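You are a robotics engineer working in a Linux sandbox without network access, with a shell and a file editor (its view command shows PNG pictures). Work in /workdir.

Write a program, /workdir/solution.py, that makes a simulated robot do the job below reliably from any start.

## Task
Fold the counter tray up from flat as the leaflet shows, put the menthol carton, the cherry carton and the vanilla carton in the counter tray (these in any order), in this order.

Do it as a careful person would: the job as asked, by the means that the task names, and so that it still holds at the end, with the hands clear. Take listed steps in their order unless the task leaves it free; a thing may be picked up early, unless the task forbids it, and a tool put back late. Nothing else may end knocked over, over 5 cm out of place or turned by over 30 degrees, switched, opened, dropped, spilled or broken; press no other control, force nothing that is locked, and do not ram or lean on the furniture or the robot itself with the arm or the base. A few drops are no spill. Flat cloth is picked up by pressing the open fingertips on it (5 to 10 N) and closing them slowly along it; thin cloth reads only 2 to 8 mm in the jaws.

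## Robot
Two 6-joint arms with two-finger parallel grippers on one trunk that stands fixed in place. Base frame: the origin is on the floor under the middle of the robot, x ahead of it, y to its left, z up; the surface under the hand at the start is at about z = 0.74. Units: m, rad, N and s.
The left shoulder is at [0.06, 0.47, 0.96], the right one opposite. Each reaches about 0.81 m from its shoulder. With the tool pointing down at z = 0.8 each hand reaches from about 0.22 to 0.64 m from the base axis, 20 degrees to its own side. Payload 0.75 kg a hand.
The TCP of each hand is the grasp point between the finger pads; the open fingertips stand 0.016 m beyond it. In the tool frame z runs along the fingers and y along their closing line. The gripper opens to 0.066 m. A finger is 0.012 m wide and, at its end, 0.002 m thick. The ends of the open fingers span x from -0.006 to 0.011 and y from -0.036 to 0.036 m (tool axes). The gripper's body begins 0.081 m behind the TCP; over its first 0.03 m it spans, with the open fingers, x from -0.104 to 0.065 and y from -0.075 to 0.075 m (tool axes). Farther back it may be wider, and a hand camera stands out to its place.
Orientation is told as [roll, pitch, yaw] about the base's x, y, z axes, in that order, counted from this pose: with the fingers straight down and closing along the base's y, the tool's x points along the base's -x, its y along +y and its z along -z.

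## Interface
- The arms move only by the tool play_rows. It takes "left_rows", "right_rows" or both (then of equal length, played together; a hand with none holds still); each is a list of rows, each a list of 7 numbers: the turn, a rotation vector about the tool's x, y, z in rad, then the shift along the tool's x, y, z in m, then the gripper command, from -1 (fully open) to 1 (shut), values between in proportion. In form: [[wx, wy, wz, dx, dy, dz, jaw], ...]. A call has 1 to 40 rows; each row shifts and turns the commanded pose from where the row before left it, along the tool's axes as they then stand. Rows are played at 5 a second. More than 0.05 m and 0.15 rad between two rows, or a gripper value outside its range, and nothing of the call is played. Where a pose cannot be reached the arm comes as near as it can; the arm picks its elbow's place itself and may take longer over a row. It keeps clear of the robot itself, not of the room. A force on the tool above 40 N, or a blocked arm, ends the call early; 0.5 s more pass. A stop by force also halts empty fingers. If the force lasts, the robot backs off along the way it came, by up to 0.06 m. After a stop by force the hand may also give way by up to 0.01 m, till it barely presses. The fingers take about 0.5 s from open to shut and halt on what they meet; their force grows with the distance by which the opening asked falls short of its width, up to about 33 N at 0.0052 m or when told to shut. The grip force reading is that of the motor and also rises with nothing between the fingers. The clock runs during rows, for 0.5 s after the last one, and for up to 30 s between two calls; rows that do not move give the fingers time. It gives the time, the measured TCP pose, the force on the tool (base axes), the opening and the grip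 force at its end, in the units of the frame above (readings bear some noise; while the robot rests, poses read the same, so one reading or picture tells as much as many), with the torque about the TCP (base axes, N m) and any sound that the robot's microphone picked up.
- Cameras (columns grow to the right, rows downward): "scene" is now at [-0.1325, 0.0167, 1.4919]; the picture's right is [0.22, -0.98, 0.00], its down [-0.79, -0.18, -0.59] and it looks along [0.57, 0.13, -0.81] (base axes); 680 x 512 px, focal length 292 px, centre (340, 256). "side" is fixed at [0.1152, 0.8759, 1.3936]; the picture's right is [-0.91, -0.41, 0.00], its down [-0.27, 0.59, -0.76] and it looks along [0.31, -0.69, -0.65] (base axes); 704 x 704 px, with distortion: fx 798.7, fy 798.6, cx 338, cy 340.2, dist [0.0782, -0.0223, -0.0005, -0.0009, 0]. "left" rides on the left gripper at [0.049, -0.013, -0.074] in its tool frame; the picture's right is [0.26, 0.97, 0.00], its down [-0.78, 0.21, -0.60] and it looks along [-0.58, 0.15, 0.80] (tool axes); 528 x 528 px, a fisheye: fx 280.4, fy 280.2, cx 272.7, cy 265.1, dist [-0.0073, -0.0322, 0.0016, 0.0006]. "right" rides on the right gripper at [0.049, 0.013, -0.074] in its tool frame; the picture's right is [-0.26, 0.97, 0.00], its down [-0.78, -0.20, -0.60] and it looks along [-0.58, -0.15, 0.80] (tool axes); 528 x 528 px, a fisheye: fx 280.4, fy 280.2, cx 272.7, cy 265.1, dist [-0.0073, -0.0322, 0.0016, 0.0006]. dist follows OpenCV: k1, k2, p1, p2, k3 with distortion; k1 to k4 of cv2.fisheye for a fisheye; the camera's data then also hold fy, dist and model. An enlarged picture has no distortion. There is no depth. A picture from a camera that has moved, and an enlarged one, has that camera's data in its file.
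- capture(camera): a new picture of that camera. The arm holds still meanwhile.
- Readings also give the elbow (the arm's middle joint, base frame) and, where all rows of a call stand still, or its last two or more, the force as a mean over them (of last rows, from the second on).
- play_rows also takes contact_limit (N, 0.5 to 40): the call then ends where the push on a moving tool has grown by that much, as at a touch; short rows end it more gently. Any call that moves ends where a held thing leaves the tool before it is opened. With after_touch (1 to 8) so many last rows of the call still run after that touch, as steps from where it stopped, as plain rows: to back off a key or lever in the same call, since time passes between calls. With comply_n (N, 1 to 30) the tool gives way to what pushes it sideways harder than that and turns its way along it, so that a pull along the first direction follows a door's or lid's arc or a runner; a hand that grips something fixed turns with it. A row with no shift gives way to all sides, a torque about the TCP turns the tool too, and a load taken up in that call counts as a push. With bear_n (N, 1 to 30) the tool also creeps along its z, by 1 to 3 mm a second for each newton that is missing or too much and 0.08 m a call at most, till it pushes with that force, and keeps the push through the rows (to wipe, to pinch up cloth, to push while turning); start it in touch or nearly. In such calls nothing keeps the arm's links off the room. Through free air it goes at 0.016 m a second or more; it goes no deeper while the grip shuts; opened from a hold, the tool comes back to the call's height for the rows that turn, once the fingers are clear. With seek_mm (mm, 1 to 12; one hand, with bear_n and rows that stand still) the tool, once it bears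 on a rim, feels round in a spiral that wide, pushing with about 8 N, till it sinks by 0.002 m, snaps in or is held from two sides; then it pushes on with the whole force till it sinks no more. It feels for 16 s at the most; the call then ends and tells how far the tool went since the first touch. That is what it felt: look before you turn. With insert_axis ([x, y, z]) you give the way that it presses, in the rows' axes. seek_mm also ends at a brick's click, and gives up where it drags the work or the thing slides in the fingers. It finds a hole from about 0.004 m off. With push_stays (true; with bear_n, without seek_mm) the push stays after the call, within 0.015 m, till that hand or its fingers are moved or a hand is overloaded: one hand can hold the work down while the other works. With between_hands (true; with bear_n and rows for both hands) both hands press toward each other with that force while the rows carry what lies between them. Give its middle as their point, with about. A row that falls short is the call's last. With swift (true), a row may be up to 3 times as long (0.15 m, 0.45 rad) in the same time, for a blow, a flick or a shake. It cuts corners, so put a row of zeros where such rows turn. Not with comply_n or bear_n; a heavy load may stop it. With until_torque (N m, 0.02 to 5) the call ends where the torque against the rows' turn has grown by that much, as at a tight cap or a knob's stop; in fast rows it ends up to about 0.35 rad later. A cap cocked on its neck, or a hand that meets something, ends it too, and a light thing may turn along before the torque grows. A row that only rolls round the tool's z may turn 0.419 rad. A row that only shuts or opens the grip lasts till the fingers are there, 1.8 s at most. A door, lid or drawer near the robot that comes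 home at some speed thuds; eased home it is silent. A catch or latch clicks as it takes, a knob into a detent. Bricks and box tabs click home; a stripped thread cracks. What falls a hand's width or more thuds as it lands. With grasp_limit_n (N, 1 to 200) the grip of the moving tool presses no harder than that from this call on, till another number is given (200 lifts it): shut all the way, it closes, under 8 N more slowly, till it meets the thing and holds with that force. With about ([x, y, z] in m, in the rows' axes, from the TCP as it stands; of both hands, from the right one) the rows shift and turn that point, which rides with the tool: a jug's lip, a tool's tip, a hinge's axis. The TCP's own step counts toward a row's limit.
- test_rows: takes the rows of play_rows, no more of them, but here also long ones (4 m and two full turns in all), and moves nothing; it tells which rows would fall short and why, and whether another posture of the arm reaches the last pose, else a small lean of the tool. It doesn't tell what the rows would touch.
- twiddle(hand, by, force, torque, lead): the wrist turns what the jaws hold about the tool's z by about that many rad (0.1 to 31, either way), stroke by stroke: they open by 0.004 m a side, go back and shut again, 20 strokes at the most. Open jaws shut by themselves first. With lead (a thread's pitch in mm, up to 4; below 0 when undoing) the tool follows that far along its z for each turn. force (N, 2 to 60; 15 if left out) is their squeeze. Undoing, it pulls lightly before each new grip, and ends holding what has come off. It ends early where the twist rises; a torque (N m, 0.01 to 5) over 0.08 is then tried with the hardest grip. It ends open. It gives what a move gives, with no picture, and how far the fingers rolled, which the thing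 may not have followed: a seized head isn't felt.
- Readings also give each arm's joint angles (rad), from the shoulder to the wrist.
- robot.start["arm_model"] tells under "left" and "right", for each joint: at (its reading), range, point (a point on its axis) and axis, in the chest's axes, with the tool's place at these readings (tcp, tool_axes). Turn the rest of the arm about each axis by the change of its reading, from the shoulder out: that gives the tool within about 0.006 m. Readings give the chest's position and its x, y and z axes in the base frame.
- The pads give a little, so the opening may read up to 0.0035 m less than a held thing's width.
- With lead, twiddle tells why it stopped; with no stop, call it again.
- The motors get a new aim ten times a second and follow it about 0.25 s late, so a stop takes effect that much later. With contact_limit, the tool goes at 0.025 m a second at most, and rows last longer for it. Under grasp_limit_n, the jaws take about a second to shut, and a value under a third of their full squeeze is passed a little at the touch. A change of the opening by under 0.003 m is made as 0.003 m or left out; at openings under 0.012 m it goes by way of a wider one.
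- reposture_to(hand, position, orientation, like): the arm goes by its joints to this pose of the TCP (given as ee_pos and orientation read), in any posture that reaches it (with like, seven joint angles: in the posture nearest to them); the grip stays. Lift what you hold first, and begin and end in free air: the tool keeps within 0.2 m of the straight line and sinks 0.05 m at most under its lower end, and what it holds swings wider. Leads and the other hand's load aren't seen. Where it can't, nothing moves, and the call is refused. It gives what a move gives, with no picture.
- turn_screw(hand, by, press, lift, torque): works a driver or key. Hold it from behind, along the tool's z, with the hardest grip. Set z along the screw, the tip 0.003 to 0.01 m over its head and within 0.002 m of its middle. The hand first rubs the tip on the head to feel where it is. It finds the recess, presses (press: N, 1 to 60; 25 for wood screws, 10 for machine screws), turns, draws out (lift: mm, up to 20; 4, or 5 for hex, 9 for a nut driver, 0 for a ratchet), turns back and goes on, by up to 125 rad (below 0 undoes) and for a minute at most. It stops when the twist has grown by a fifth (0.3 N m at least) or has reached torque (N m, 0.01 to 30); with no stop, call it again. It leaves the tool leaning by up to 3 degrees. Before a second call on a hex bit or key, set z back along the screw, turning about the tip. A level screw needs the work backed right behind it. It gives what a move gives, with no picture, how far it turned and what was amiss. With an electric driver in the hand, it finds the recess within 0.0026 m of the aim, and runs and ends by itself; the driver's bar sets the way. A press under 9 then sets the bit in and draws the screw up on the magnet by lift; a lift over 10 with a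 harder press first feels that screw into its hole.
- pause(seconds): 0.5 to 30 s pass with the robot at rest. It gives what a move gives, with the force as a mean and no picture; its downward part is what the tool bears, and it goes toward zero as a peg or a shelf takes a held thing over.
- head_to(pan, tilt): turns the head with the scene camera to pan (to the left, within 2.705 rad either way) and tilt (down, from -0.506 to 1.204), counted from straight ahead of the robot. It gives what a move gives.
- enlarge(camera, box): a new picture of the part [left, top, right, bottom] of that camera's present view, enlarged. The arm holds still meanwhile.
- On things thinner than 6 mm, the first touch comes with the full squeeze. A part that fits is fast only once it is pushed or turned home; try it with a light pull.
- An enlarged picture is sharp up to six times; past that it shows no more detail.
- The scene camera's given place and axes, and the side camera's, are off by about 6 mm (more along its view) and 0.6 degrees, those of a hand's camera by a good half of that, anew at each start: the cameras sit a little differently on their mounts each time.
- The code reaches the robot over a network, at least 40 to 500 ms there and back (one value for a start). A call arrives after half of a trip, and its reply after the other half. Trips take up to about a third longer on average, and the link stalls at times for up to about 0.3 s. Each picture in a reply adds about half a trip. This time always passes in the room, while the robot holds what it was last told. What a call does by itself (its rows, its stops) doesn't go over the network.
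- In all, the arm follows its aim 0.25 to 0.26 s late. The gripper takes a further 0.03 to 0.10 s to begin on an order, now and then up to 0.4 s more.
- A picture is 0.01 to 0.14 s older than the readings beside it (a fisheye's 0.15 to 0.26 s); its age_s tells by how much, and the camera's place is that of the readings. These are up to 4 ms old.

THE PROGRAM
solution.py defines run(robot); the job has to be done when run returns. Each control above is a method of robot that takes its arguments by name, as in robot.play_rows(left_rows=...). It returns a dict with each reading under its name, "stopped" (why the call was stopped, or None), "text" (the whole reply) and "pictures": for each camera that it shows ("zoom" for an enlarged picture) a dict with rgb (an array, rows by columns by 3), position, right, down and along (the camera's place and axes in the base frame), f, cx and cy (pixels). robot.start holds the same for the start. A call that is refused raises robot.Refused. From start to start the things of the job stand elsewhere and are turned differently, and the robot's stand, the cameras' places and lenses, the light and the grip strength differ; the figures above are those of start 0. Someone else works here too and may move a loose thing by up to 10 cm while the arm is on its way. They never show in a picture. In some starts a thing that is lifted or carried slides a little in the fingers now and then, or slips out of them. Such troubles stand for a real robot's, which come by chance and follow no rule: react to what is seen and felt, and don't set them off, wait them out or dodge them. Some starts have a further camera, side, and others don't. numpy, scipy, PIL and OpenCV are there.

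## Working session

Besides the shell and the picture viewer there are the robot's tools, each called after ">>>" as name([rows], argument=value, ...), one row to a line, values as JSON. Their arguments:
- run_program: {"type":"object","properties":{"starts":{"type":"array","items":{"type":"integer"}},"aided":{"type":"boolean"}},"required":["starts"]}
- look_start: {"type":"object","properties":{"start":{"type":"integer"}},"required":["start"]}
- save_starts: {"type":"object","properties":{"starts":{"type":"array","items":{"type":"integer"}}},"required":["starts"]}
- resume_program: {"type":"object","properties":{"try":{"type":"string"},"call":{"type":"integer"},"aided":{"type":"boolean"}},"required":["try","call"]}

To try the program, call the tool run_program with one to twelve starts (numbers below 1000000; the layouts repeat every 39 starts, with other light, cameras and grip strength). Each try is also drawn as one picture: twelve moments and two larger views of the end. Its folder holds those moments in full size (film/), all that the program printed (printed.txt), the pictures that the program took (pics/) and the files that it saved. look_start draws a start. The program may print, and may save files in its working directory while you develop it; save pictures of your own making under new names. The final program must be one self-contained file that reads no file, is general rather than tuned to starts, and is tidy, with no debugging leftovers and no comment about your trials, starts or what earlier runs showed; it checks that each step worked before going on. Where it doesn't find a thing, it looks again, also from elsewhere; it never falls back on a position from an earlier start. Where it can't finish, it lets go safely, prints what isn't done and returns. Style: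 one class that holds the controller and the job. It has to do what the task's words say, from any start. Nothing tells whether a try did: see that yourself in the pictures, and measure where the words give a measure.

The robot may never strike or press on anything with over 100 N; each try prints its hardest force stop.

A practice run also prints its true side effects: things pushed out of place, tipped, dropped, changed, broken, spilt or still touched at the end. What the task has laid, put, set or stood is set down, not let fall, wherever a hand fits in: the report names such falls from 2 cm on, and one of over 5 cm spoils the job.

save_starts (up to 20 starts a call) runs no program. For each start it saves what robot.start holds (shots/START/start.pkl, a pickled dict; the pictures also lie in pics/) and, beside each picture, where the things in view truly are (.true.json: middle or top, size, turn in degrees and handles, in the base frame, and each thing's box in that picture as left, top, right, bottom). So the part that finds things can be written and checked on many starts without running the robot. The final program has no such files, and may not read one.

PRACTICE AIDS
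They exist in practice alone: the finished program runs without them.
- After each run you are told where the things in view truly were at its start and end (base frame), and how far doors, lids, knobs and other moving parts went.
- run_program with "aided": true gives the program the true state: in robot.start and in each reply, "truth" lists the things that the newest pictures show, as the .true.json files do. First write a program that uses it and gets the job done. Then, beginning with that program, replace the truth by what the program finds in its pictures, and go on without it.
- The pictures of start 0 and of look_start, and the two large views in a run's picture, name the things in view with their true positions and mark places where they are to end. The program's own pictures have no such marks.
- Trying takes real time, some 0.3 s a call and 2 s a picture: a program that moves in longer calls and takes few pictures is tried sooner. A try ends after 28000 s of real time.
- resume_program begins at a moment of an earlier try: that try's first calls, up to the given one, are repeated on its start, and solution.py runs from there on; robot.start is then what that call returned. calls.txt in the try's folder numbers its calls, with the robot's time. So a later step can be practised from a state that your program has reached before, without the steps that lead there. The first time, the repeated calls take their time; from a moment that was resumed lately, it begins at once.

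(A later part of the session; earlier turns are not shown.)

```bash
cd /workdir && cat src/c_arm.py src/d_control.py
```

```text
# ---------------------------------------------------------------------------------------------
# The arms. A side is 1 for the left arm and -1 for the right one.

HAND = {1: 'left', -1: 'right'}
DOWN = np.diag([-1., 1, -1])
FLANGE = np.array([[0, 0, 1], [0, 1, 0], [-1, 0, 0.]])
UPPER_ARM, ELBOW_OFFSET, FOREARM, WRIST = np.hypot(0.3, 0.06), np.arctan2(0.06, 0.3), 0.3, 0.2
JOINT_RANGE = np.array([[-3.054, -1.815, 0.035, -3.054, -1.83, -3.054], [3.054, 1.2217, 3.107, 3.054, 2.199, 3.054]])
FINGERTIP, TIP_WIDTH = np.array([0.003, 0, 0.01575]), 0.012
OPEN, TOGETHER, SHUT = 0.066, 0.0007, 0
# Corners of the gripper's body in the tool frame. Its nose is the part that stands out along -x.
BODY = np.array([(x, s * y, z) for s in SIGNS for x, y, z in (
    (-0.03, 0.077, -0.07), (0.025, 0.077, -0.07), (-0.03, 0.077, -0.1), (0.025, 0.077, -0.1), (0.065, 0.03, -0.066),
    (0.065, 0.03, -0.1), (-0.03, 0.03, -0.07), (-0.065, 0.025, -0.081), (-0.104, 0.025, -0.081), (-0.125, 0.025, -0.12),
    (-0.04, 0.04, -0.15), (0.04, 0.04, -0.15), (-0.04, 0.04, -0.22), (0.04, 0.04, -0.22))])


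def shoulder(side):
    return np.array([0.06, 0.47 * side, 0.96])


def forward(side, q):
    """TCP, tool axes, elbow and wrist for six joint angles."""
    waist = turn(-side * q[0] * Z)
    elbow = shoulder(side) + waist @ turn((q[1] + ELBOW_OFFSET) * Y) @ Z * UPPER_ARM
    forearm = waist @ turn((q[1] + q[2] - np.pi / 2) * Y)
    wrist = elbow + forearm[:, 0] * FOREARM
    axes = forearm @ turn(-side * q[3] * X) @ turn(q[4] * Y) @ turn(-side * q[5] * X) @ FLANGE
    return wrist + WRIST * axes[:, 2], axes, elbow, wrist


def inverse(side, position, axes):
    """The elbow-up joint angles of a tool pose, or None beyond the arm's length."""
    wrist = position - WRIST * axes[:, 2] - shoulder(side)
    length = np.linalg.norm(wrist)
    if length > UPPER_ARM + FOREARM - 1e-4:
        return None
    heading, rise = np.arctan2(wrist[1], wrist[0]), np.arcsin(wrist[2] / length)
    bend = [np.arccos((a ** 2 + length ** 2 - b ** 2) / (2 * a * length))
            for a, b in ((UPPER_ARM, FOREARM), (FOREARM, UPPER_ARM))]
    lift, pitch = np.pi / 2 - rise - bend[0] - ELBOW_OFFSET, bend[1] - rise
    rest = (turn(heading * Z) @ turn(pitch * Y)).T @ axes @ FLANGE.T
    return np.array([-side * heading, lift, pitch - lift + np.pi / 2, -side * np.arctan2(rest[1, 0], -rest[2, 0]),
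                     np.arccos(np.clip(rest[0, 0], -1, 1)), -side * np.arctan2(rest[0, 1], rest[0, 2])])


def joint_torques(side, q, force=0 * Z, lever=0 * Z):
    """Torques that bear the arm's weight and push with a force at a lever from the TCP."""
    offset = forward(side, q)[1].T @ lever

    def work(q):
        position, axes, elbow, wrist = forward(side, q)
        hand = wrist + axes @ [-0.012, 0, 0.085]
        return np.array([9.81 * (0.93 * elbow + 0.45 * wrist + 0.9 * hand)[2], force @ (position + axes @ offset)])

    return (np.array([work(q + 1e-6 * step) for step in np.eye(6)]) - work(q)).T / 1e-6


def aim(tip, axes, gap, finger=0 * Z, force=0 * Z):
    """A waypoint: the tip of the finger on the side that finger points to, or else the middle between the tips."""
    offset = FINGERTIP + Y * np.sign(axes[:, 1] @ finger) * gap / 2
    return SimpleNamespace(position=tip - axes @ offset, tip=tip, axes=axes, gap=gap, force=force)


def varied(point, shift=0 * Z, **changes):
    return SimpleNamespace(**{**vars(point), 'position': point.position + shift, 'tip': point.tip + shift, **changes})


def reachable(side, point):
    q = inverse(side, point.position, point.axes)
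    if q is None or q[2] < 0.45 or q[4] < 0.15:
        return False
    return (q > JOINT_RANGE[0] + 0.06).all() and (q < JOINT_RANGE[1] - 0.06).all()


def between(start, end, step, angle):
    """Poses from just after start up to end, on a straight line, in steps no longer than these."""
    swing = rotvec_of(start[1].T @ end[1])
    count = max(1, int(np.ceil(max(np.linalg.norm(end[0] - start[0]) / step, np.linalg.norm(swing) / angle))))
    return [(start[0] + (end[0] - start[0]) * k, start[1] @ turn(swing * k)) for k in np.arange(1, count + 1) / count]


def line(start, end, step=0.015):
    poses = between((start.position, start.axes), (end.position, end.axes), step, 0.11)
    return [varied(end, position - end.position, axes=axes) for position, axes in poses]


def blend(start, end, step):
    """A straight way on which the opening changes evenly too."""
    path = line(start, end, step)
    return [varied(point, gap=gap) for point, gap in zip(path, np.linspace(start.gap, end.gap, len(path) + 1)[1:])]


def swing(side, start, end):
    """A straight way on which the tool turns as its joints would, so that none runs into a limit."""
    first, last = (inverse(side, point.position, point.axes) for point in (start, end))
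    if first is None or last is None:
        raise RuntimeError(f'the {HAND[side]} hand cannot reach that far')
    count = 1 + int(max(np.abs(last - first).max() / 0.1, np.linalg.norm(end.position - start.position) / 0.035))
    return [varied(end, (start.position - end.position) * (1 - k), axes=forward(side, first + (last - first) * k)[1])
            for k in np.arange(1, count + 1) / count]


def hull(point):
    """Points that outline the hand at a waypoint."""
    fingers = [(x, s * (point.gap / 2 + y), z) for s in SIGNS for x, y, z in (
        (0.003, 0.002, 0.016), (0.003, 0.008, 0.002), (0.003, 0.014, -0.012), (-0.02, 0.026, -0.04), (0.02, 0.026, -0.04))]
    return point.position + np.vstack([fingers, BODY]) @ point.axes.T


def apart(first, second):
    return np.linalg.norm(hull(first)[:, None] - hull(second), axis=2).min()


def local(pose, points):
    origin, axes = lying(pose)
    return (points - origin) @ axes


def carried(point, first, last):
    """The waypoint that keeps its place on a thing which goes from one pose on the table to another."""
    origin, axes = lying(last)
    position, tip = origin + local(first, np.array([point.position, point.tip])) @ axes.T
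    return varied(point, position=position, tip=tip, axes=spin(Z, last[2] - first[2]) @ point.axes)


# ---------------------------------------------------------------------------------------------
# The job

# Poses from which a hand looks at the blank: to its side and towards the robot from the blank's middle, height,
# turn of the nose inward, lean outward and lean towards the robot.
VIEWS = ((0.2, 0.04, 0.18, 75, 5, 0), (0.18, 0.07, 0.14, 35, 15, 10), (0.17, -0.02, 0.1, 90, 22, -10),
         (0.17, 0.05, 0.11, 0, 10, 0), (0.2, 0, 0.08, 0, 35, 0), (0.13, 0.05, 0.07, -45, 12, -10),
         (0.12, -0.03, 0.08, -90, 12, 15), (0.12, 0, 0.08, -90, 25, 0), (0.14, 0.04, 0.07, 85, 10, 8))
UPRIGHT = 88
SLOT_PITCH = 0.064
GRIP_HEIGHT, GRIP_FORCE = 0.025, 18
MOST_TRIES = 8


class TrayJob:
    """The controller of the two arms, and the job. A step that goes wrong raises RuntimeError."""

    def __init__(self, robot):
        self.robot = robot
        self.arms = {side: SimpleNamespace(
            offsets=np.zeros(6), load=np.zeros(6), bias=np.c_[[0, 0, 0, 3e-3, 2e-3, -2e-3], np.zeros(6)],
            doubt=np.array([np.diag(pair) ** 2 * 1e-6 for pair in ((2, 1), (3, 2), (3, 1.5), (3, 1), (3, 1), (4, 1))]),
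            grips=None) for side in SIGNS}
        self.heard = ''
        self.note(robot.start)
        self.scene, self.scene_change = None, np.zeros(6)
        self.sightings, self.placements = [], []
        self.tray, self.bench, self.table, self.last_view = None, None, None, None
        self.loose = set()  # the creases that may stand at any angle: worked on, and not yet locked
        self.cartons, self.unseen = {}, []
        self.missed, self.dropped = set(), set()  # cartons that a hand's camera did not find, or that left the hand
        self.done, self.tries, self.wall_bias = set(), Counter(), {sv: 0 for sv in SIGNS}

    # -- Moving the arms ----------------------------------------------------------------------

    def note(self, reply):
        if 'left_ee_pos' in reply:
            for side, arm in self.arms.items():
                hand = HAND[side]
                axes = Rotation.from_euler('xyz', reply[hand + '_orientation']).as_matrix() @ DOWN
                q = inverse(side, np.array(reply[hand + '_ee_pos']), axes)
                arm.q = np.delete(reply[hand + '_joint angles'], 2) if q is None else q
                arm.gap, arm.push = reply[hand + '_finger_gap'], reply[hand + '_force'][2]
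        self.heard += ' '.join(row for row in reply['text'].split('\n') if row.startswith('heard'))
        return reply

    def call(self, control, **arguments):
        try:
            return self.note(getattr(self.robot, control)(**arguments))
        except self.robot.Refused as refusal:
            raise RuntimeError(f'{control} was refused ({refusal})') from None

    def here(self, side, gap=None, finger=0 * Z):
        """The waypoint at which the hand truly is."""
        arm = self.arms[side]
        position, axes = forward(side, arm.q + arm.offsets)[:2]
        point = aim(0 * Z, axes, arm.aim.gap if gap is None else gap, finger)
        return varied(point, position - point.position)

    def give(self, side, q, torques):
        """How far each joint sags under these torques, and the half width of its friction band."""
        bias = self.arms[side].bias
        return (np.array([7, 2.8, 2.2, 9, 8, 30]) * torques * 1e-3 + bias[:, 0],
                (np.array([3, 10, 3, 3, 4, 3]) + np.array([1, 1.3, 1.1, 1, 1, 0]) * np.abs(torques)) * 1e-3 + bias[:, 1])

    def plan(self, side, path, free):
        """Joint commands that lead the soft joints along a path, allowing for sag, friction and pushes."""
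        arm = self.arms[side]
        goals = [inverse(side, point.position, point.axes) for point in path]
        if any(goal is None or (np.abs(goal - np.clip(goal, *JOINT_RANGE)) > 0.01).any() for goal in goals):
            raise RuntimeError(f'the {HAND[side]} hand cannot reach that far')
        q, commands = arm.q if free else arm.goal, [arm.command]
        arm.run, arm.travel = np.zeros(6), 0
        for point, goal in zip(path, np.array(goals) - arm.offsets):
            weight, load = joint_torques(side, goal, point.force, point.tip - point.position)
            sag, friction = self.give(side, goal, weight + load)
            move = np.where(np.abs(goal - q) > 4e-4, goal - q, (load - arm.load) * 1e-3)
            moving = np.abs(move) > 4e-4
            arm.run = np.where(moving, move + arm.run * (move * arm.run > 0), arm.run)
            arm.travel += np.abs(move).max()
            q = np.where(moving, goal, q)
            resting = np.clip(commands[-1], q + sag - friction, q + sag + friction)
            commands.append(np.clip(np.where(moving, q + sag + np.sign(move) * friction, resting), *JOINT_RANGE))
            arm.load, arm.goal = load, goal
        return commands

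    def learn(self, side):
        """Kalman update of each joint's sag and friction from where a move through free air has ended."""
        arm = self.arms[side]
        sag, friction = self.give(side, arm.q, joint_torques(side, arm.q)[0])
        misses = arm.command - arm.q - sag - np.sign(arm.run) * friction
        arm.doubt[:, 0, 0] += min(arm.travel, 1) * 0.003 ** 2
        for joint in np.flatnonzero((np.abs(arm.run) > 0.012) & (np.abs(misses) < 0.02)):
            row, doubt = np.array([1, np.sign(arm.run[joint])]), arm.doubt[joint]
            gain = doubt @ row / (row @ doubt @ row + 0.002 ** 2)
            arm.bias[joint] += gain * misses[joint]
            doubt -= np.outer(gain, row @ doubt)

    def play(self, paths, free=False, **options):
        """Move the hands along their waypoints together; free tells that they touch nothing on the way."""
        count = max(map(len, paths.values()))
        paths = {side: list(path) + [path[-1]] * (count - len(path)) for side, path in paths.items()}
        commands = {side: self.plan(side, path, free) for side, path in paths.items()}
        poses = {side: [forward(side, q)[:2] for q in commands[side]] for side in paths}
        steps = []
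        for k in range(count):
            parts = max(len(between(*pose[k:k + 2], 0.049, 0.148)) for pose in poses.values())
            steps += [(k, part / parts, (part + 1) / parts) for part in range(parts)]

        def pose_at(side, k, share):
            (start, axes), (end, last) = poses[side][k:k + 2]
            return start + (end - start) * share, axes @ turn(rotvec_of(axes.T @ last) * share)

        def row(side, k, first, last):
            (start, axes), (end, turned) = pose_at(side, k, first), pose_at(side, k, last)
            jaw = np.clip(1 - 2 * paths[side][k].gap / OPEN, -1, 1)
            return np.r_[rotvec_of(axes.T @ turned), (end - start) @ axes, jaw].tolist()

        for first in range(0, len(steps), 40):
            batch = steps[first:first + 40]
            rows = {HAND[side] + '_rows': [row(side, *step) for step in batch] for side in paths}
            reply = self.call('play_rows', **rows, **options)
            for side in paths:
                k = batch[-1][0]
                self.arms[side].command, self.arms[side].aim = commands[side][k + 1], paths[side][k]
            if reply['stopped'] or 'out of reach' in reply['text']:
                return self.go_on(reply, paths, batch, free)
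        for side in paths if free else ():
            self.learn(side)

    def go_on(self, reply, paths, batch, free):
        """After a stop: finish the move if a card merely yielded in the jaws, else give the step up."""
        aims = {side: [arm.aim] for side, arm in self.arms.items()}
        for side in SIGNS:
            self.take_stock(side)
        for side in SIGNS:
            self.anchor(side)
        row = re.search(r'stopped in row (\d+)', reply['text'])
        carrying = any(arm.grips == 'carton' for arm in self.arms.values())
        if carrying or not row or 'left the tool' not in str(reply['stopped']):
            raise RuntimeError(f'the move was stopped ({reply["stopped"] or "out of reach"})')
        k = batch[min(int(row[1]), len(batch) - 1)][0]
        self.play({**aims, **{side: path[k:] for side, path in paths.items()}}, free)

    def take_stock(self, side):
        """Go on from the measured pose when the arm's command is no longer known."""
        arm = self.arms[side]
        arm.command = arm.q + self.give(side, arm.q, joint_torques(side, arm.q)[0])[0]
        arm.goal, arm.load, arm.aim = arm.q, np.zeros(6), self.here(side)

    def anchor(self, side):
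        """Rows are relative, so set the arm's command outright now and then."""
        command = np.clip(self.arms[side].command, *JOINT_RANGE)
        position, axes = forward(side, command)[:2]
        self.call('reposture_to', hand=HAND[side], position=position.tolist(), like=np.insert(command, 2, 0).tolist(),
                  orientation=Rotation.from_matrix(axes @ DOWN).as_euler('xyz').tolist())

    def go(self, side, point, step=0.015, free=True):
        self.play({side: line(self.arms[side].aim, point, step)}, free)

    def way_to(self, side, point):
        """Up to a height that clears everything on the table, across, and down to the waypoint."""
        flaps = [] if self.tray is None else [self.angle('outer', su) for su in SIGNS]
        height = TABLE + (0.15 if any(15 < flap < 80 for flap in flaps) else 0.1)
        start = self.arms[side].aim
        up, over = (varied(p, Z * max(height - p.position[2], 0), force=0 * Z) for p in (start, point))
        return line(start, up, 0.025) + swing(side, up, over) + line(over, point, 0.025)

    def travel(self, points):
        self.play({side: self.way_to(side, point) for side, point in points.items()}, free=True)

    def lift(self, sides, height=0.08):
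        """Take the pressure off and raise the hands straight up."""
        paths = {}
        for side in sides:
            eased = varied(self.arms[side].aim, 0.002 * Z, force=0 * Z)
            paths[side] = [eased] + line(eased, varied(eased, height * Z))
        self.play(paths)

    def park(self):
        """Both hands to where they hide nothing from the head's camera."""
        self.travel({side: aim(np.array([0.36, 0.46 * side, 0.96]), DOWN, OPEN) for side in SIGNS})
        for side in SIGNS:
            self.anchor(side)

    def press(self, points, force):
        """Lower the fingertips from just above these waypoints and bear down there."""
        points = {side: varied(point, Z * TIP_WIDTH / 2 * abs(point.axes[2, 0])) for side, point in points.items()}
        self.play({side: line(self.arms[side].aim, varied(point, 0.009 * Z), 0.012) for side, point in points.items()}, True)
        self.play({side: [varied(point, z * Z) for z in (0.005, 0.002, 0)] for side, point in points.items()})
        holds = {side: self.here(side) for side in points}
        asked = dict.fromkeys(points, force)
        for side in points:
            self.arms[side].goal = self.arms[side].q
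        for shares in ((0.5, 1), (1,), (1,)):
            self.play({side: [varied(holds[side], force=-Z * asked[side] * k) for k in shares] for side in points})
            if all(self.arms[side].push > force - 2 for side in points):
                return
            for side in points:
                asked[side] = min(asked[side] + max(force - self.arms[side].push, 0), force + 12)
        if any(self.arms[side].push < force / 2 for side in points):
            raise RuntimeError('the fingers found nothing to press on')

    def braced(self, side):
        """The hand's present hold, as a function of a further force that it is to withstand."""
        hold = self.arms[side].aim
        return lambda against=0 * Z: varied(hold, force=hold.force - against)

    def is_clear(self, side, point, but=None):
        """Whether the hand reaches this waypoint and keeps off the robot's platform, the stand and the cartons."""
        points = hull(point)
        if not reachable(side, point) or ((points[:, 0] < 0.185) & (points[:, 2] < 0.89)).any():
            return False
        if points[-len(BODY):, 2].min() < TABLE + 0.06 or self.stand_gap(points).min() < 0.012:
            return False
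        return not any((np.abs(local(pose, points)) < CARTON * [0.5, 0.5, 1] + 0.004).all(1).any()
                       for name, pose in self.cartons.items() if name != but)

    def stand_gap(self, points):
        """Distance of points from the leaflet's stand, a board that leans back from its front edge."""
        if self.table is None or self.table.stand is None:
            return np.ones(len(points))
        ends = self.table.stand
        along = unit(ends[1] - ends[0])
        beside, behind, above = ((points - ends.mean(0)) @ np.c_[along, np.cross(along, Z), Z]).T
        return np.max([np.abs(beside) - np.linalg.norm(ends[1] - ends[0]) / 2, 0.4 * above - behind, above - 0.27], 0)
```

```bash
cd /workdir && cat src/a_model.py src/e_sense.py
```

```text
"""Fold a roll-end counter tray up from its flat blank and put three cartons into it.

Lengths are in metres and fold angles in degrees. The tray's own frame has u along its length
(towards the left arm), v across it (towards the robot) and z up from the table top.
"""
import itertools
import re
from collections import Counter
from contextlib import suppress
from types import SimpleNamespace

import cv2
import numpy as np
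from scipy import ndimage
from scipy.optimize import least_squares
from scipy.spatial.transform import Rotation

TABLE = 0.74
X, Y, Z = np.eye(3)
SIGNS = (1, -1)


def unit(vector):
    vector = np.asarray(vector, float)
    return vector / np.linalg.norm(vector, axis=-1, keepdims=True)


def turn(rotvec):
    return cv2.Rodrigues(np.asarray(rotvec, float))[0]


def rotvec_of(matrix):
    return Rotation.from_matrix(matrix).as_rotvec()


def spin(axis, degrees):
    return turn(np.radians(degrees) * np.asarray(axis, float))


def sind(degrees):
    return np.sin(np.radians(degrees))


def cosd(degrees):
    return np.cos(np.radians(degrees))


def ramp(first, last, step):
    """Even steps, none longer than step, from just after first up to last."""
    return np.linspace(first, last, int(np.ceil(abs(last - first) / step - 1e-9)) + 1)[1:]


# ---------------------------------------------------------------------------------------------
# The blank and the cartons

CARD, PIVOT = 0.003, 0.001
FLOOR_U, FLOOR_V = 0.1159, 0.0624
EAR_U = 0.112
WALL, OUTER, TOP, INNER = 0.0526, 0.053, 0.0067, 0.0504
CARTON = np.array([0.07, 0.044, 0.044])

# A point on each crease and its axis, in the flat blank.
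CREASES = {('wall', sv): (sv * FLOOR_V * Y, sv * X) for sv in SIGNS}
CREASES.update({('ear', su, sv): (su * EAR_U * X, -su * Y) for su in SIGNS for sv in SIGNS})
CREASES.update({(name, su): (su * u * X, -su * Y) for su in SIGNS for name, u in (
    ('outer', FLOOR_U), ('top', FLOOR_U + OUTER), ('inner', FLOOR_U + OUTER + TOP))})
# A state of the tray is x, y, yaw and then the fold angle of each crease.
FOLD = {crease: 3 + k for k, crease in enumerate(CREASES)}


def make_panel(outline_mm, creases, signs=(1, 1), solid=True):
    """A convex slab of card: its face planes, which of them are teal, and points on its edges."""
    corners = np.c_[np.array(outline_mm) * signs / 1000, np.zeros(len(outline_mm))]
    top = CARD if solid else CARD + 1e-4
    planes, teal, edges = [[0, 0, 1, top], [0, 0, -1, 0]], [solid, solid], []
    for a, b in zip(corners, np.roll(corners, -1, 0)):
        normal = np.cross(unit(b - a), Z)
        normal *= np.sign(normal @ (a - corners.mean(0)))
        planes.append([*normal, normal @ a])
        teal.append(any(max(abs(np.cross(p - at, axis)[2]) for p in (a, b)) < 1e-6 for at, axis in CREASES.values()))
        count = int(np.linalg.norm(b - a) / 0.005)
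        edges += [(a + (b - a) * (k + 0.5) / count + z * Z, unit(b - a), teal[-1]) for k in range(count) for z in (0, top)]
    points, tangents, on_crease = map(np.array, zip(*edges))
    return SimpleNamespace(creases=creases, corners=corners, points=points, tangents=tangents, on_crease=on_crease,
                           planes=np.array(planes + planes[:8 - len(planes)]), teal=np.resize(teal, 8))


def make_blank():
    def box(u0, u1, v0, v1):
        return [(u0, v0), (u1, v0), (u1, v1), (u0, v1)]

    ear = [(112, 113), (144, 111), (168.9, 97.3), (168.9, 68.3), (165.3, 64.6), (112, 64.4)]
    panels = [make_panel(box(-115.9, 115.9, -62.4, 62.4), [])]
    for s in SIGNS:
        flap = [('outer', s), ('top', s), ('inner', s)]
        panels += [make_panel(box(-112, 112, 62.4, 115), [('wall', s)], (1, s)),
                   make_panel(box(115.9, 168.9, -63.2, 63.2), flap[:1], (s, 1)),
                   make_panel(box(168.9, 175.6, -59.3, 59.3), flap[:2], (s, 1)),
                   make_panel([(175.6, -59.3), (226, -56.3), (226, 56.3), (175.6, 59.3)], flap, (s, 1))]
        for sv in SIGNS:
            panels += [make_panel(ear, [('wall', sv), ('ear', s, sv)], (s, sv)),
                       make_panel(box(226, 229, 20.5, 44.5), flap, (s, sv), solid=False),
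                       make_panel(box(106.2, 110.8, 19.8, 45.4), [], (s, sv), solid=False)]
    return panels


PANELS = make_blank()
ON_CREASE = np.concatenate([panel.on_crease for panel in PANELS])


def lying(pose):
    """Origin and axes of something that lies on the table at x, y, yaw."""
    return np.array([pose[0], pose[1], TABLE]), spin(Z, pose[2])


def place(panel, state):
    """Origin and axes that carry a panel from the flat blank to where it is in this state."""
    origin, axes = lying(state)
    for crease in panel.creases:
        at, axis = CREASES[crease]
        at = at + Z * PIVOT
        folded = axes @ spin(axis, state[FOLD[crease]])
        origin, axes = origin + (axes - folded) @ at, folded
    return origin, axes


def cast(eye, targets, state, panels):
    """For rays from eye through targets: the depth of the first hit (1 at the target), and if it is teal."""
    depth, teal = np.full(len(targets), np.inf), np.zeros(len(targets), bool)
    rays = (targets - eye).T.astype('f4')
    for panel in panels:
        origin, axes = place(panel, state)
        normals = panel.planes[:, :3] @ axes.T
        slope = normals.astype('f4') @ rays + np.float32(1e-12)
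        meet = (panel.planes[:, 3] - normals @ (eye - origin)).astype('f4')[:, None] / slope
        entering = np.where(slope < 0, meet, 0)
        enter = entering.max(0)
        hit = (enter < np.where(slope > 0, meet, np.inf).min(0)) & (enter < depth)
        depth[hit], teal[hit] = enter[hit], panel.teal[entering[:, hit].argmax(0)]
    return depth, teal


def edge_points(state):
    placed = [(panel, *place(panel, state)) for panel in PANELS]
    return (np.vstack([origin + panel.points @ axes.T for panel, origin, axes in placed]),
            np.vstack([panel.tangents @ axes.T for panel, _, axes in placed]))


def carton_corners(pose):
    origin, axes = lying(pose)
    return origin + (np.array(list(itertools.product((-0.5, 0.5), (-0.5, 0.5), (0, 1)))) * CARTON) @ axes.T


    # -- Looking ------------------------------------------------------------------------------

    def at(self, u, v, z):
        return lying(self.tray)[0] + self.way(u, v, z)

    def way(self, u, v, z=0):
        return spin(Z, self.tray[2]) @ [u, v, z]

    def angle(self, *crease):
        return self.tray[FOLD[crease]]

    def head_view(self, centre, half):
        """An enlarged picture from the head of a rectangle on the table, and its calibrated camera."""
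        camera = moved(camera_of(self.scene), self.scene_change)
        pixels = project(self.scene, camera, table_grid(centre, half, 0.01).reshape(-1, 3))
        size = np.array(self.scene['rgb'].shape[1::-1])
        box = size * min((np.ptp(pixels, axis=0) / size).max(), 1)
        corner = np.clip((pixels.min(0) + pixels.max(0) - box) / 2, 0, size - box)
        reply = self.call('enlarge', camera='scene', box=np.r_[corner, corner + box].astype(int).tolist())
        return read_colours(reply['pictures']['zoom'], camera), camera

    def hand_camera(self, side, q, offsets, mount_change):
        position, axes = forward(side, q + offsets)[:2]
        mount = moved(self.arms[side].mount, mount_change)
        return position + axes @ mount[0], axes @ mount[1]

    def hand_view(self, side):
        arm = self.arms[side]
        picture = self.call('capture', camera=HAND[side])['pictures'][HAND[side]]
        camera = self.hand_camera(side, arm.q, arm.offsets, arm.mount_change)
        return read_colours(picture, camera), camera

    def on_table(self, point, margin=0.):
        cell = np.round((point[:2] - self.table.grid[0, 0, :2]) / self.table.step).astype(int)
        return (cell >= 0).all() and (cell < self.table.room.shape).all() and self.table.room[tuple(cell)] > margin

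    def survey(self):
        """Park the hands, map the table, and find the cartons and the tray."""
        self.park()
        view, camera = self.head_view((0.52, 0), (0.28, 0.6))
        self.table = map_table(view, camera)
        grid = table_grid((0.52, 0), (0.32, 0.66), 0.002)
        found = {name: find_carton(view, camera, grid, name, self.on_table) for name in CARTON_COLOURS}
        self.cartons.update({name: pose for name, pose in found.items() if pose is not None})
        self.unseen = [name for name, pose in found.items() if pose is None]
        if self.tray is None or not self.look_at_tray(True):
            folds = np.zeros(len(FOLD)) if self.tray is None else self.tray[3:]
            self.tray = search_tray(view, camera, np.r_[0.42, 0, 90, folds], (0.25, 0.5), np.arange(0, 180, 4))
            if not self.look_at_tray(True):
                raise RuntimeError('the tray was not found')

    def look_at_tray(self, folds_too=False):
        """Follow the tray from where it was, and tell whether the picture bears the result out."""
        centre = self.tray
        for _ in range(2):
            view, camera = self.head_view(centre[:2] + [0.02, 0], (0.16, 0.27))
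            fit = fit_tray(view, camera, np.r_[centre[:3], self.tray[3:]], self.loose, folds_too)
            if np.linalg.norm(fit.state[:2] - centre[:2]) < 0.04:
                break
            centre = fit.state
        share = fit.share
        if share < 0.6 and 'squared' not in self.done:
            # Before the calibration the camera's own error may be what spoils the match.
            share = fit_edges(view, camera, fit.state, spread_of(camera=(0.03, 0.05)), (12, 8, 5, 3, 3)).share
        if share < 0.6:
            return False
        self.tray, self.last_view = fit.state, (view, camera)
        return True

    def follow_tray(self, within=0.012):
        """Look again in the course of a step, which can go on only if the tray has hardly moved."""
        before = self.tray
        if not self.look_at_tray():
            raise RuntimeError('the tray is not to be seen')
        if np.linalg.norm(self.tray[:2] - before[:2]) > within or abs(self.tray[2] - before[2]) > 6:
            raise RuntimeError('the tray has been moved')

    # -- Calibrating --------------------------------------------------------------------------

    def wake(self):
        """Measure how the hands' cameras sit, and turn the head to the table."""
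        for side, arm in self.arms.items():
            picture = self.robot.start['pictures'][HAND[side]]
            position, axes = forward(side, arm.q)[:2]
            lens = camera_of(picture)
            arm.mount = (lens[0] - position) @ axes, axes.T @ lens[1]
            arm.mount_change, information = fit_mount(picture, arm.gap, arm.mount)
            arm.mount_prior = arm.mount_change, np.linalg.cholesky(information).T
            arm.aim = self.here(side, OPEN)
            self.take_stock(side)
            self.anchor(side)
        self.call('head_to', pan=0, tilt=0.95)
        self.scene = self.call('capture', camera='scene')['pictures']['scene']

    def sight(self, side, view, camera):
        """Keep where a camera (side 0 is the head's) stands to the flat blank, if it sees enough of it."""
        fit = fit_edges(view, camera, self.tray, spread_of(camera=(0.03, 0.05)), (30, 20, 12, 8, 5, 3, 3))
        if fit.count > 80 and fit.share > 0.6:
            floor = np.repeat((0.001, 0.004) if side else (1e-4, 1e-4), 3)
            covariance = 4 * np.linalg.inv(fit.information) + np.diag(floor ** 2)
            self.sightings.append(SimpleNamespace(
                side=side, q=self.arms[side].q if side else None, camera=fit.camera, tray=self.tray[:3].copy(),
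                placement=len(self.placements) - 1, weights=np.linalg.cholesky(np.linalg.inv(covariance)).T))

    def adjust(self):
        """Find the joints' offsets, the cameras' mounts and the blank's places that agree with all sightings."""
        def unpack(x):
            return {1: (x[:6], x[6:12]), -1: (x[12:18], x[18:24])}, x[24:30], x[30:].reshape(-1, 3)

        def misses(x):
            arms, scene, placements = unpack(x)
            terms = [scene / np.repeat((0.01, 0.012), 3)]
            for side, (offsets, mount) in arms.items():
                expected, weights = self.arms[side].mount_prior
                terms += [offsets / np.repeat((0.015, 0.04), 3), weights @ (mount - expected)]
            for seen in self.sightings:
                position, axes = (self.hand_camera(seen.side, seen.q, *arms[seen.side]) if seen.side
                                  else moved(camera_of(self.scene), scene))
                origin, frame = lying(seen.tray)
                placement = placements[seen.placement]
                position, axes = origin + frame @ local(placement, position), spin(Z, seen.tray[2] - placement[2]) @ axes
                terms.append(seen.weights @ np.r_[position - seen.camera[0], rotvec_of(axes @ seen.camera[1].T)])
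            return np.concatenate(terms)

        start = np.concatenate([part for arm in self.arms.values() for part in (arm.offsets, arm.mount_change)]
                               + [self.scene_change, *self.placements])
        result = least_squares(misses, start, loss='soft_l1', f_scale=2.5, x_scale='jac', max_nfev=15)
        arms, self.scene_change, placements = unpack(result.x)
        self.placements, self.tray[:3] = list(placements), placements[-1]
        for side, arm in self.arms.items():
            arm.offsets, arm.mount_change = arms[side]
            arm.aim = self.here(side)

    def calibrate(self, stage, count):
        """Look at the flat blank from this many poses of each hand, and fit the arms and the cameras to that."""
        kept = len(self.sightings)
        self.placements.append(self.tray[:3].copy())
        self.sight(0, *self.last_view)
        for aside, back, height, yaw, outward, backward in VIEWS[:count]:
            points = {}
            for side in SIGNS:
                tip = [np.clip(self.tray[0] - back, 0.3, 0.42), side * np.clip(side * self.tray[1] + aside, 0, 0.5), TABLE + height]
                point = aim(np.array(tip), spin(-side * X, outward) @ spin(-Y, backward) @ spin(-side * Z, yaw) @ DOWN, OPEN)
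                if self.is_clear(side, point):
                    points[side] = point
            if points:
                self.travel(points)
                for side in points:
                    self.sight(side, *self.hand_view(side))
                self.adjust()
        self.park()
        try:
            self.follow_tray(within=0.004)
        except RuntimeError:
            del self.sightings[kept:]
            raise
        if not all(sum(seen.side == side for seen in self.sightings) >= 2 for side in SIGNS):
            raise RuntimeError('a hand saw too little of the blank')
        self.done.add(stage)
```

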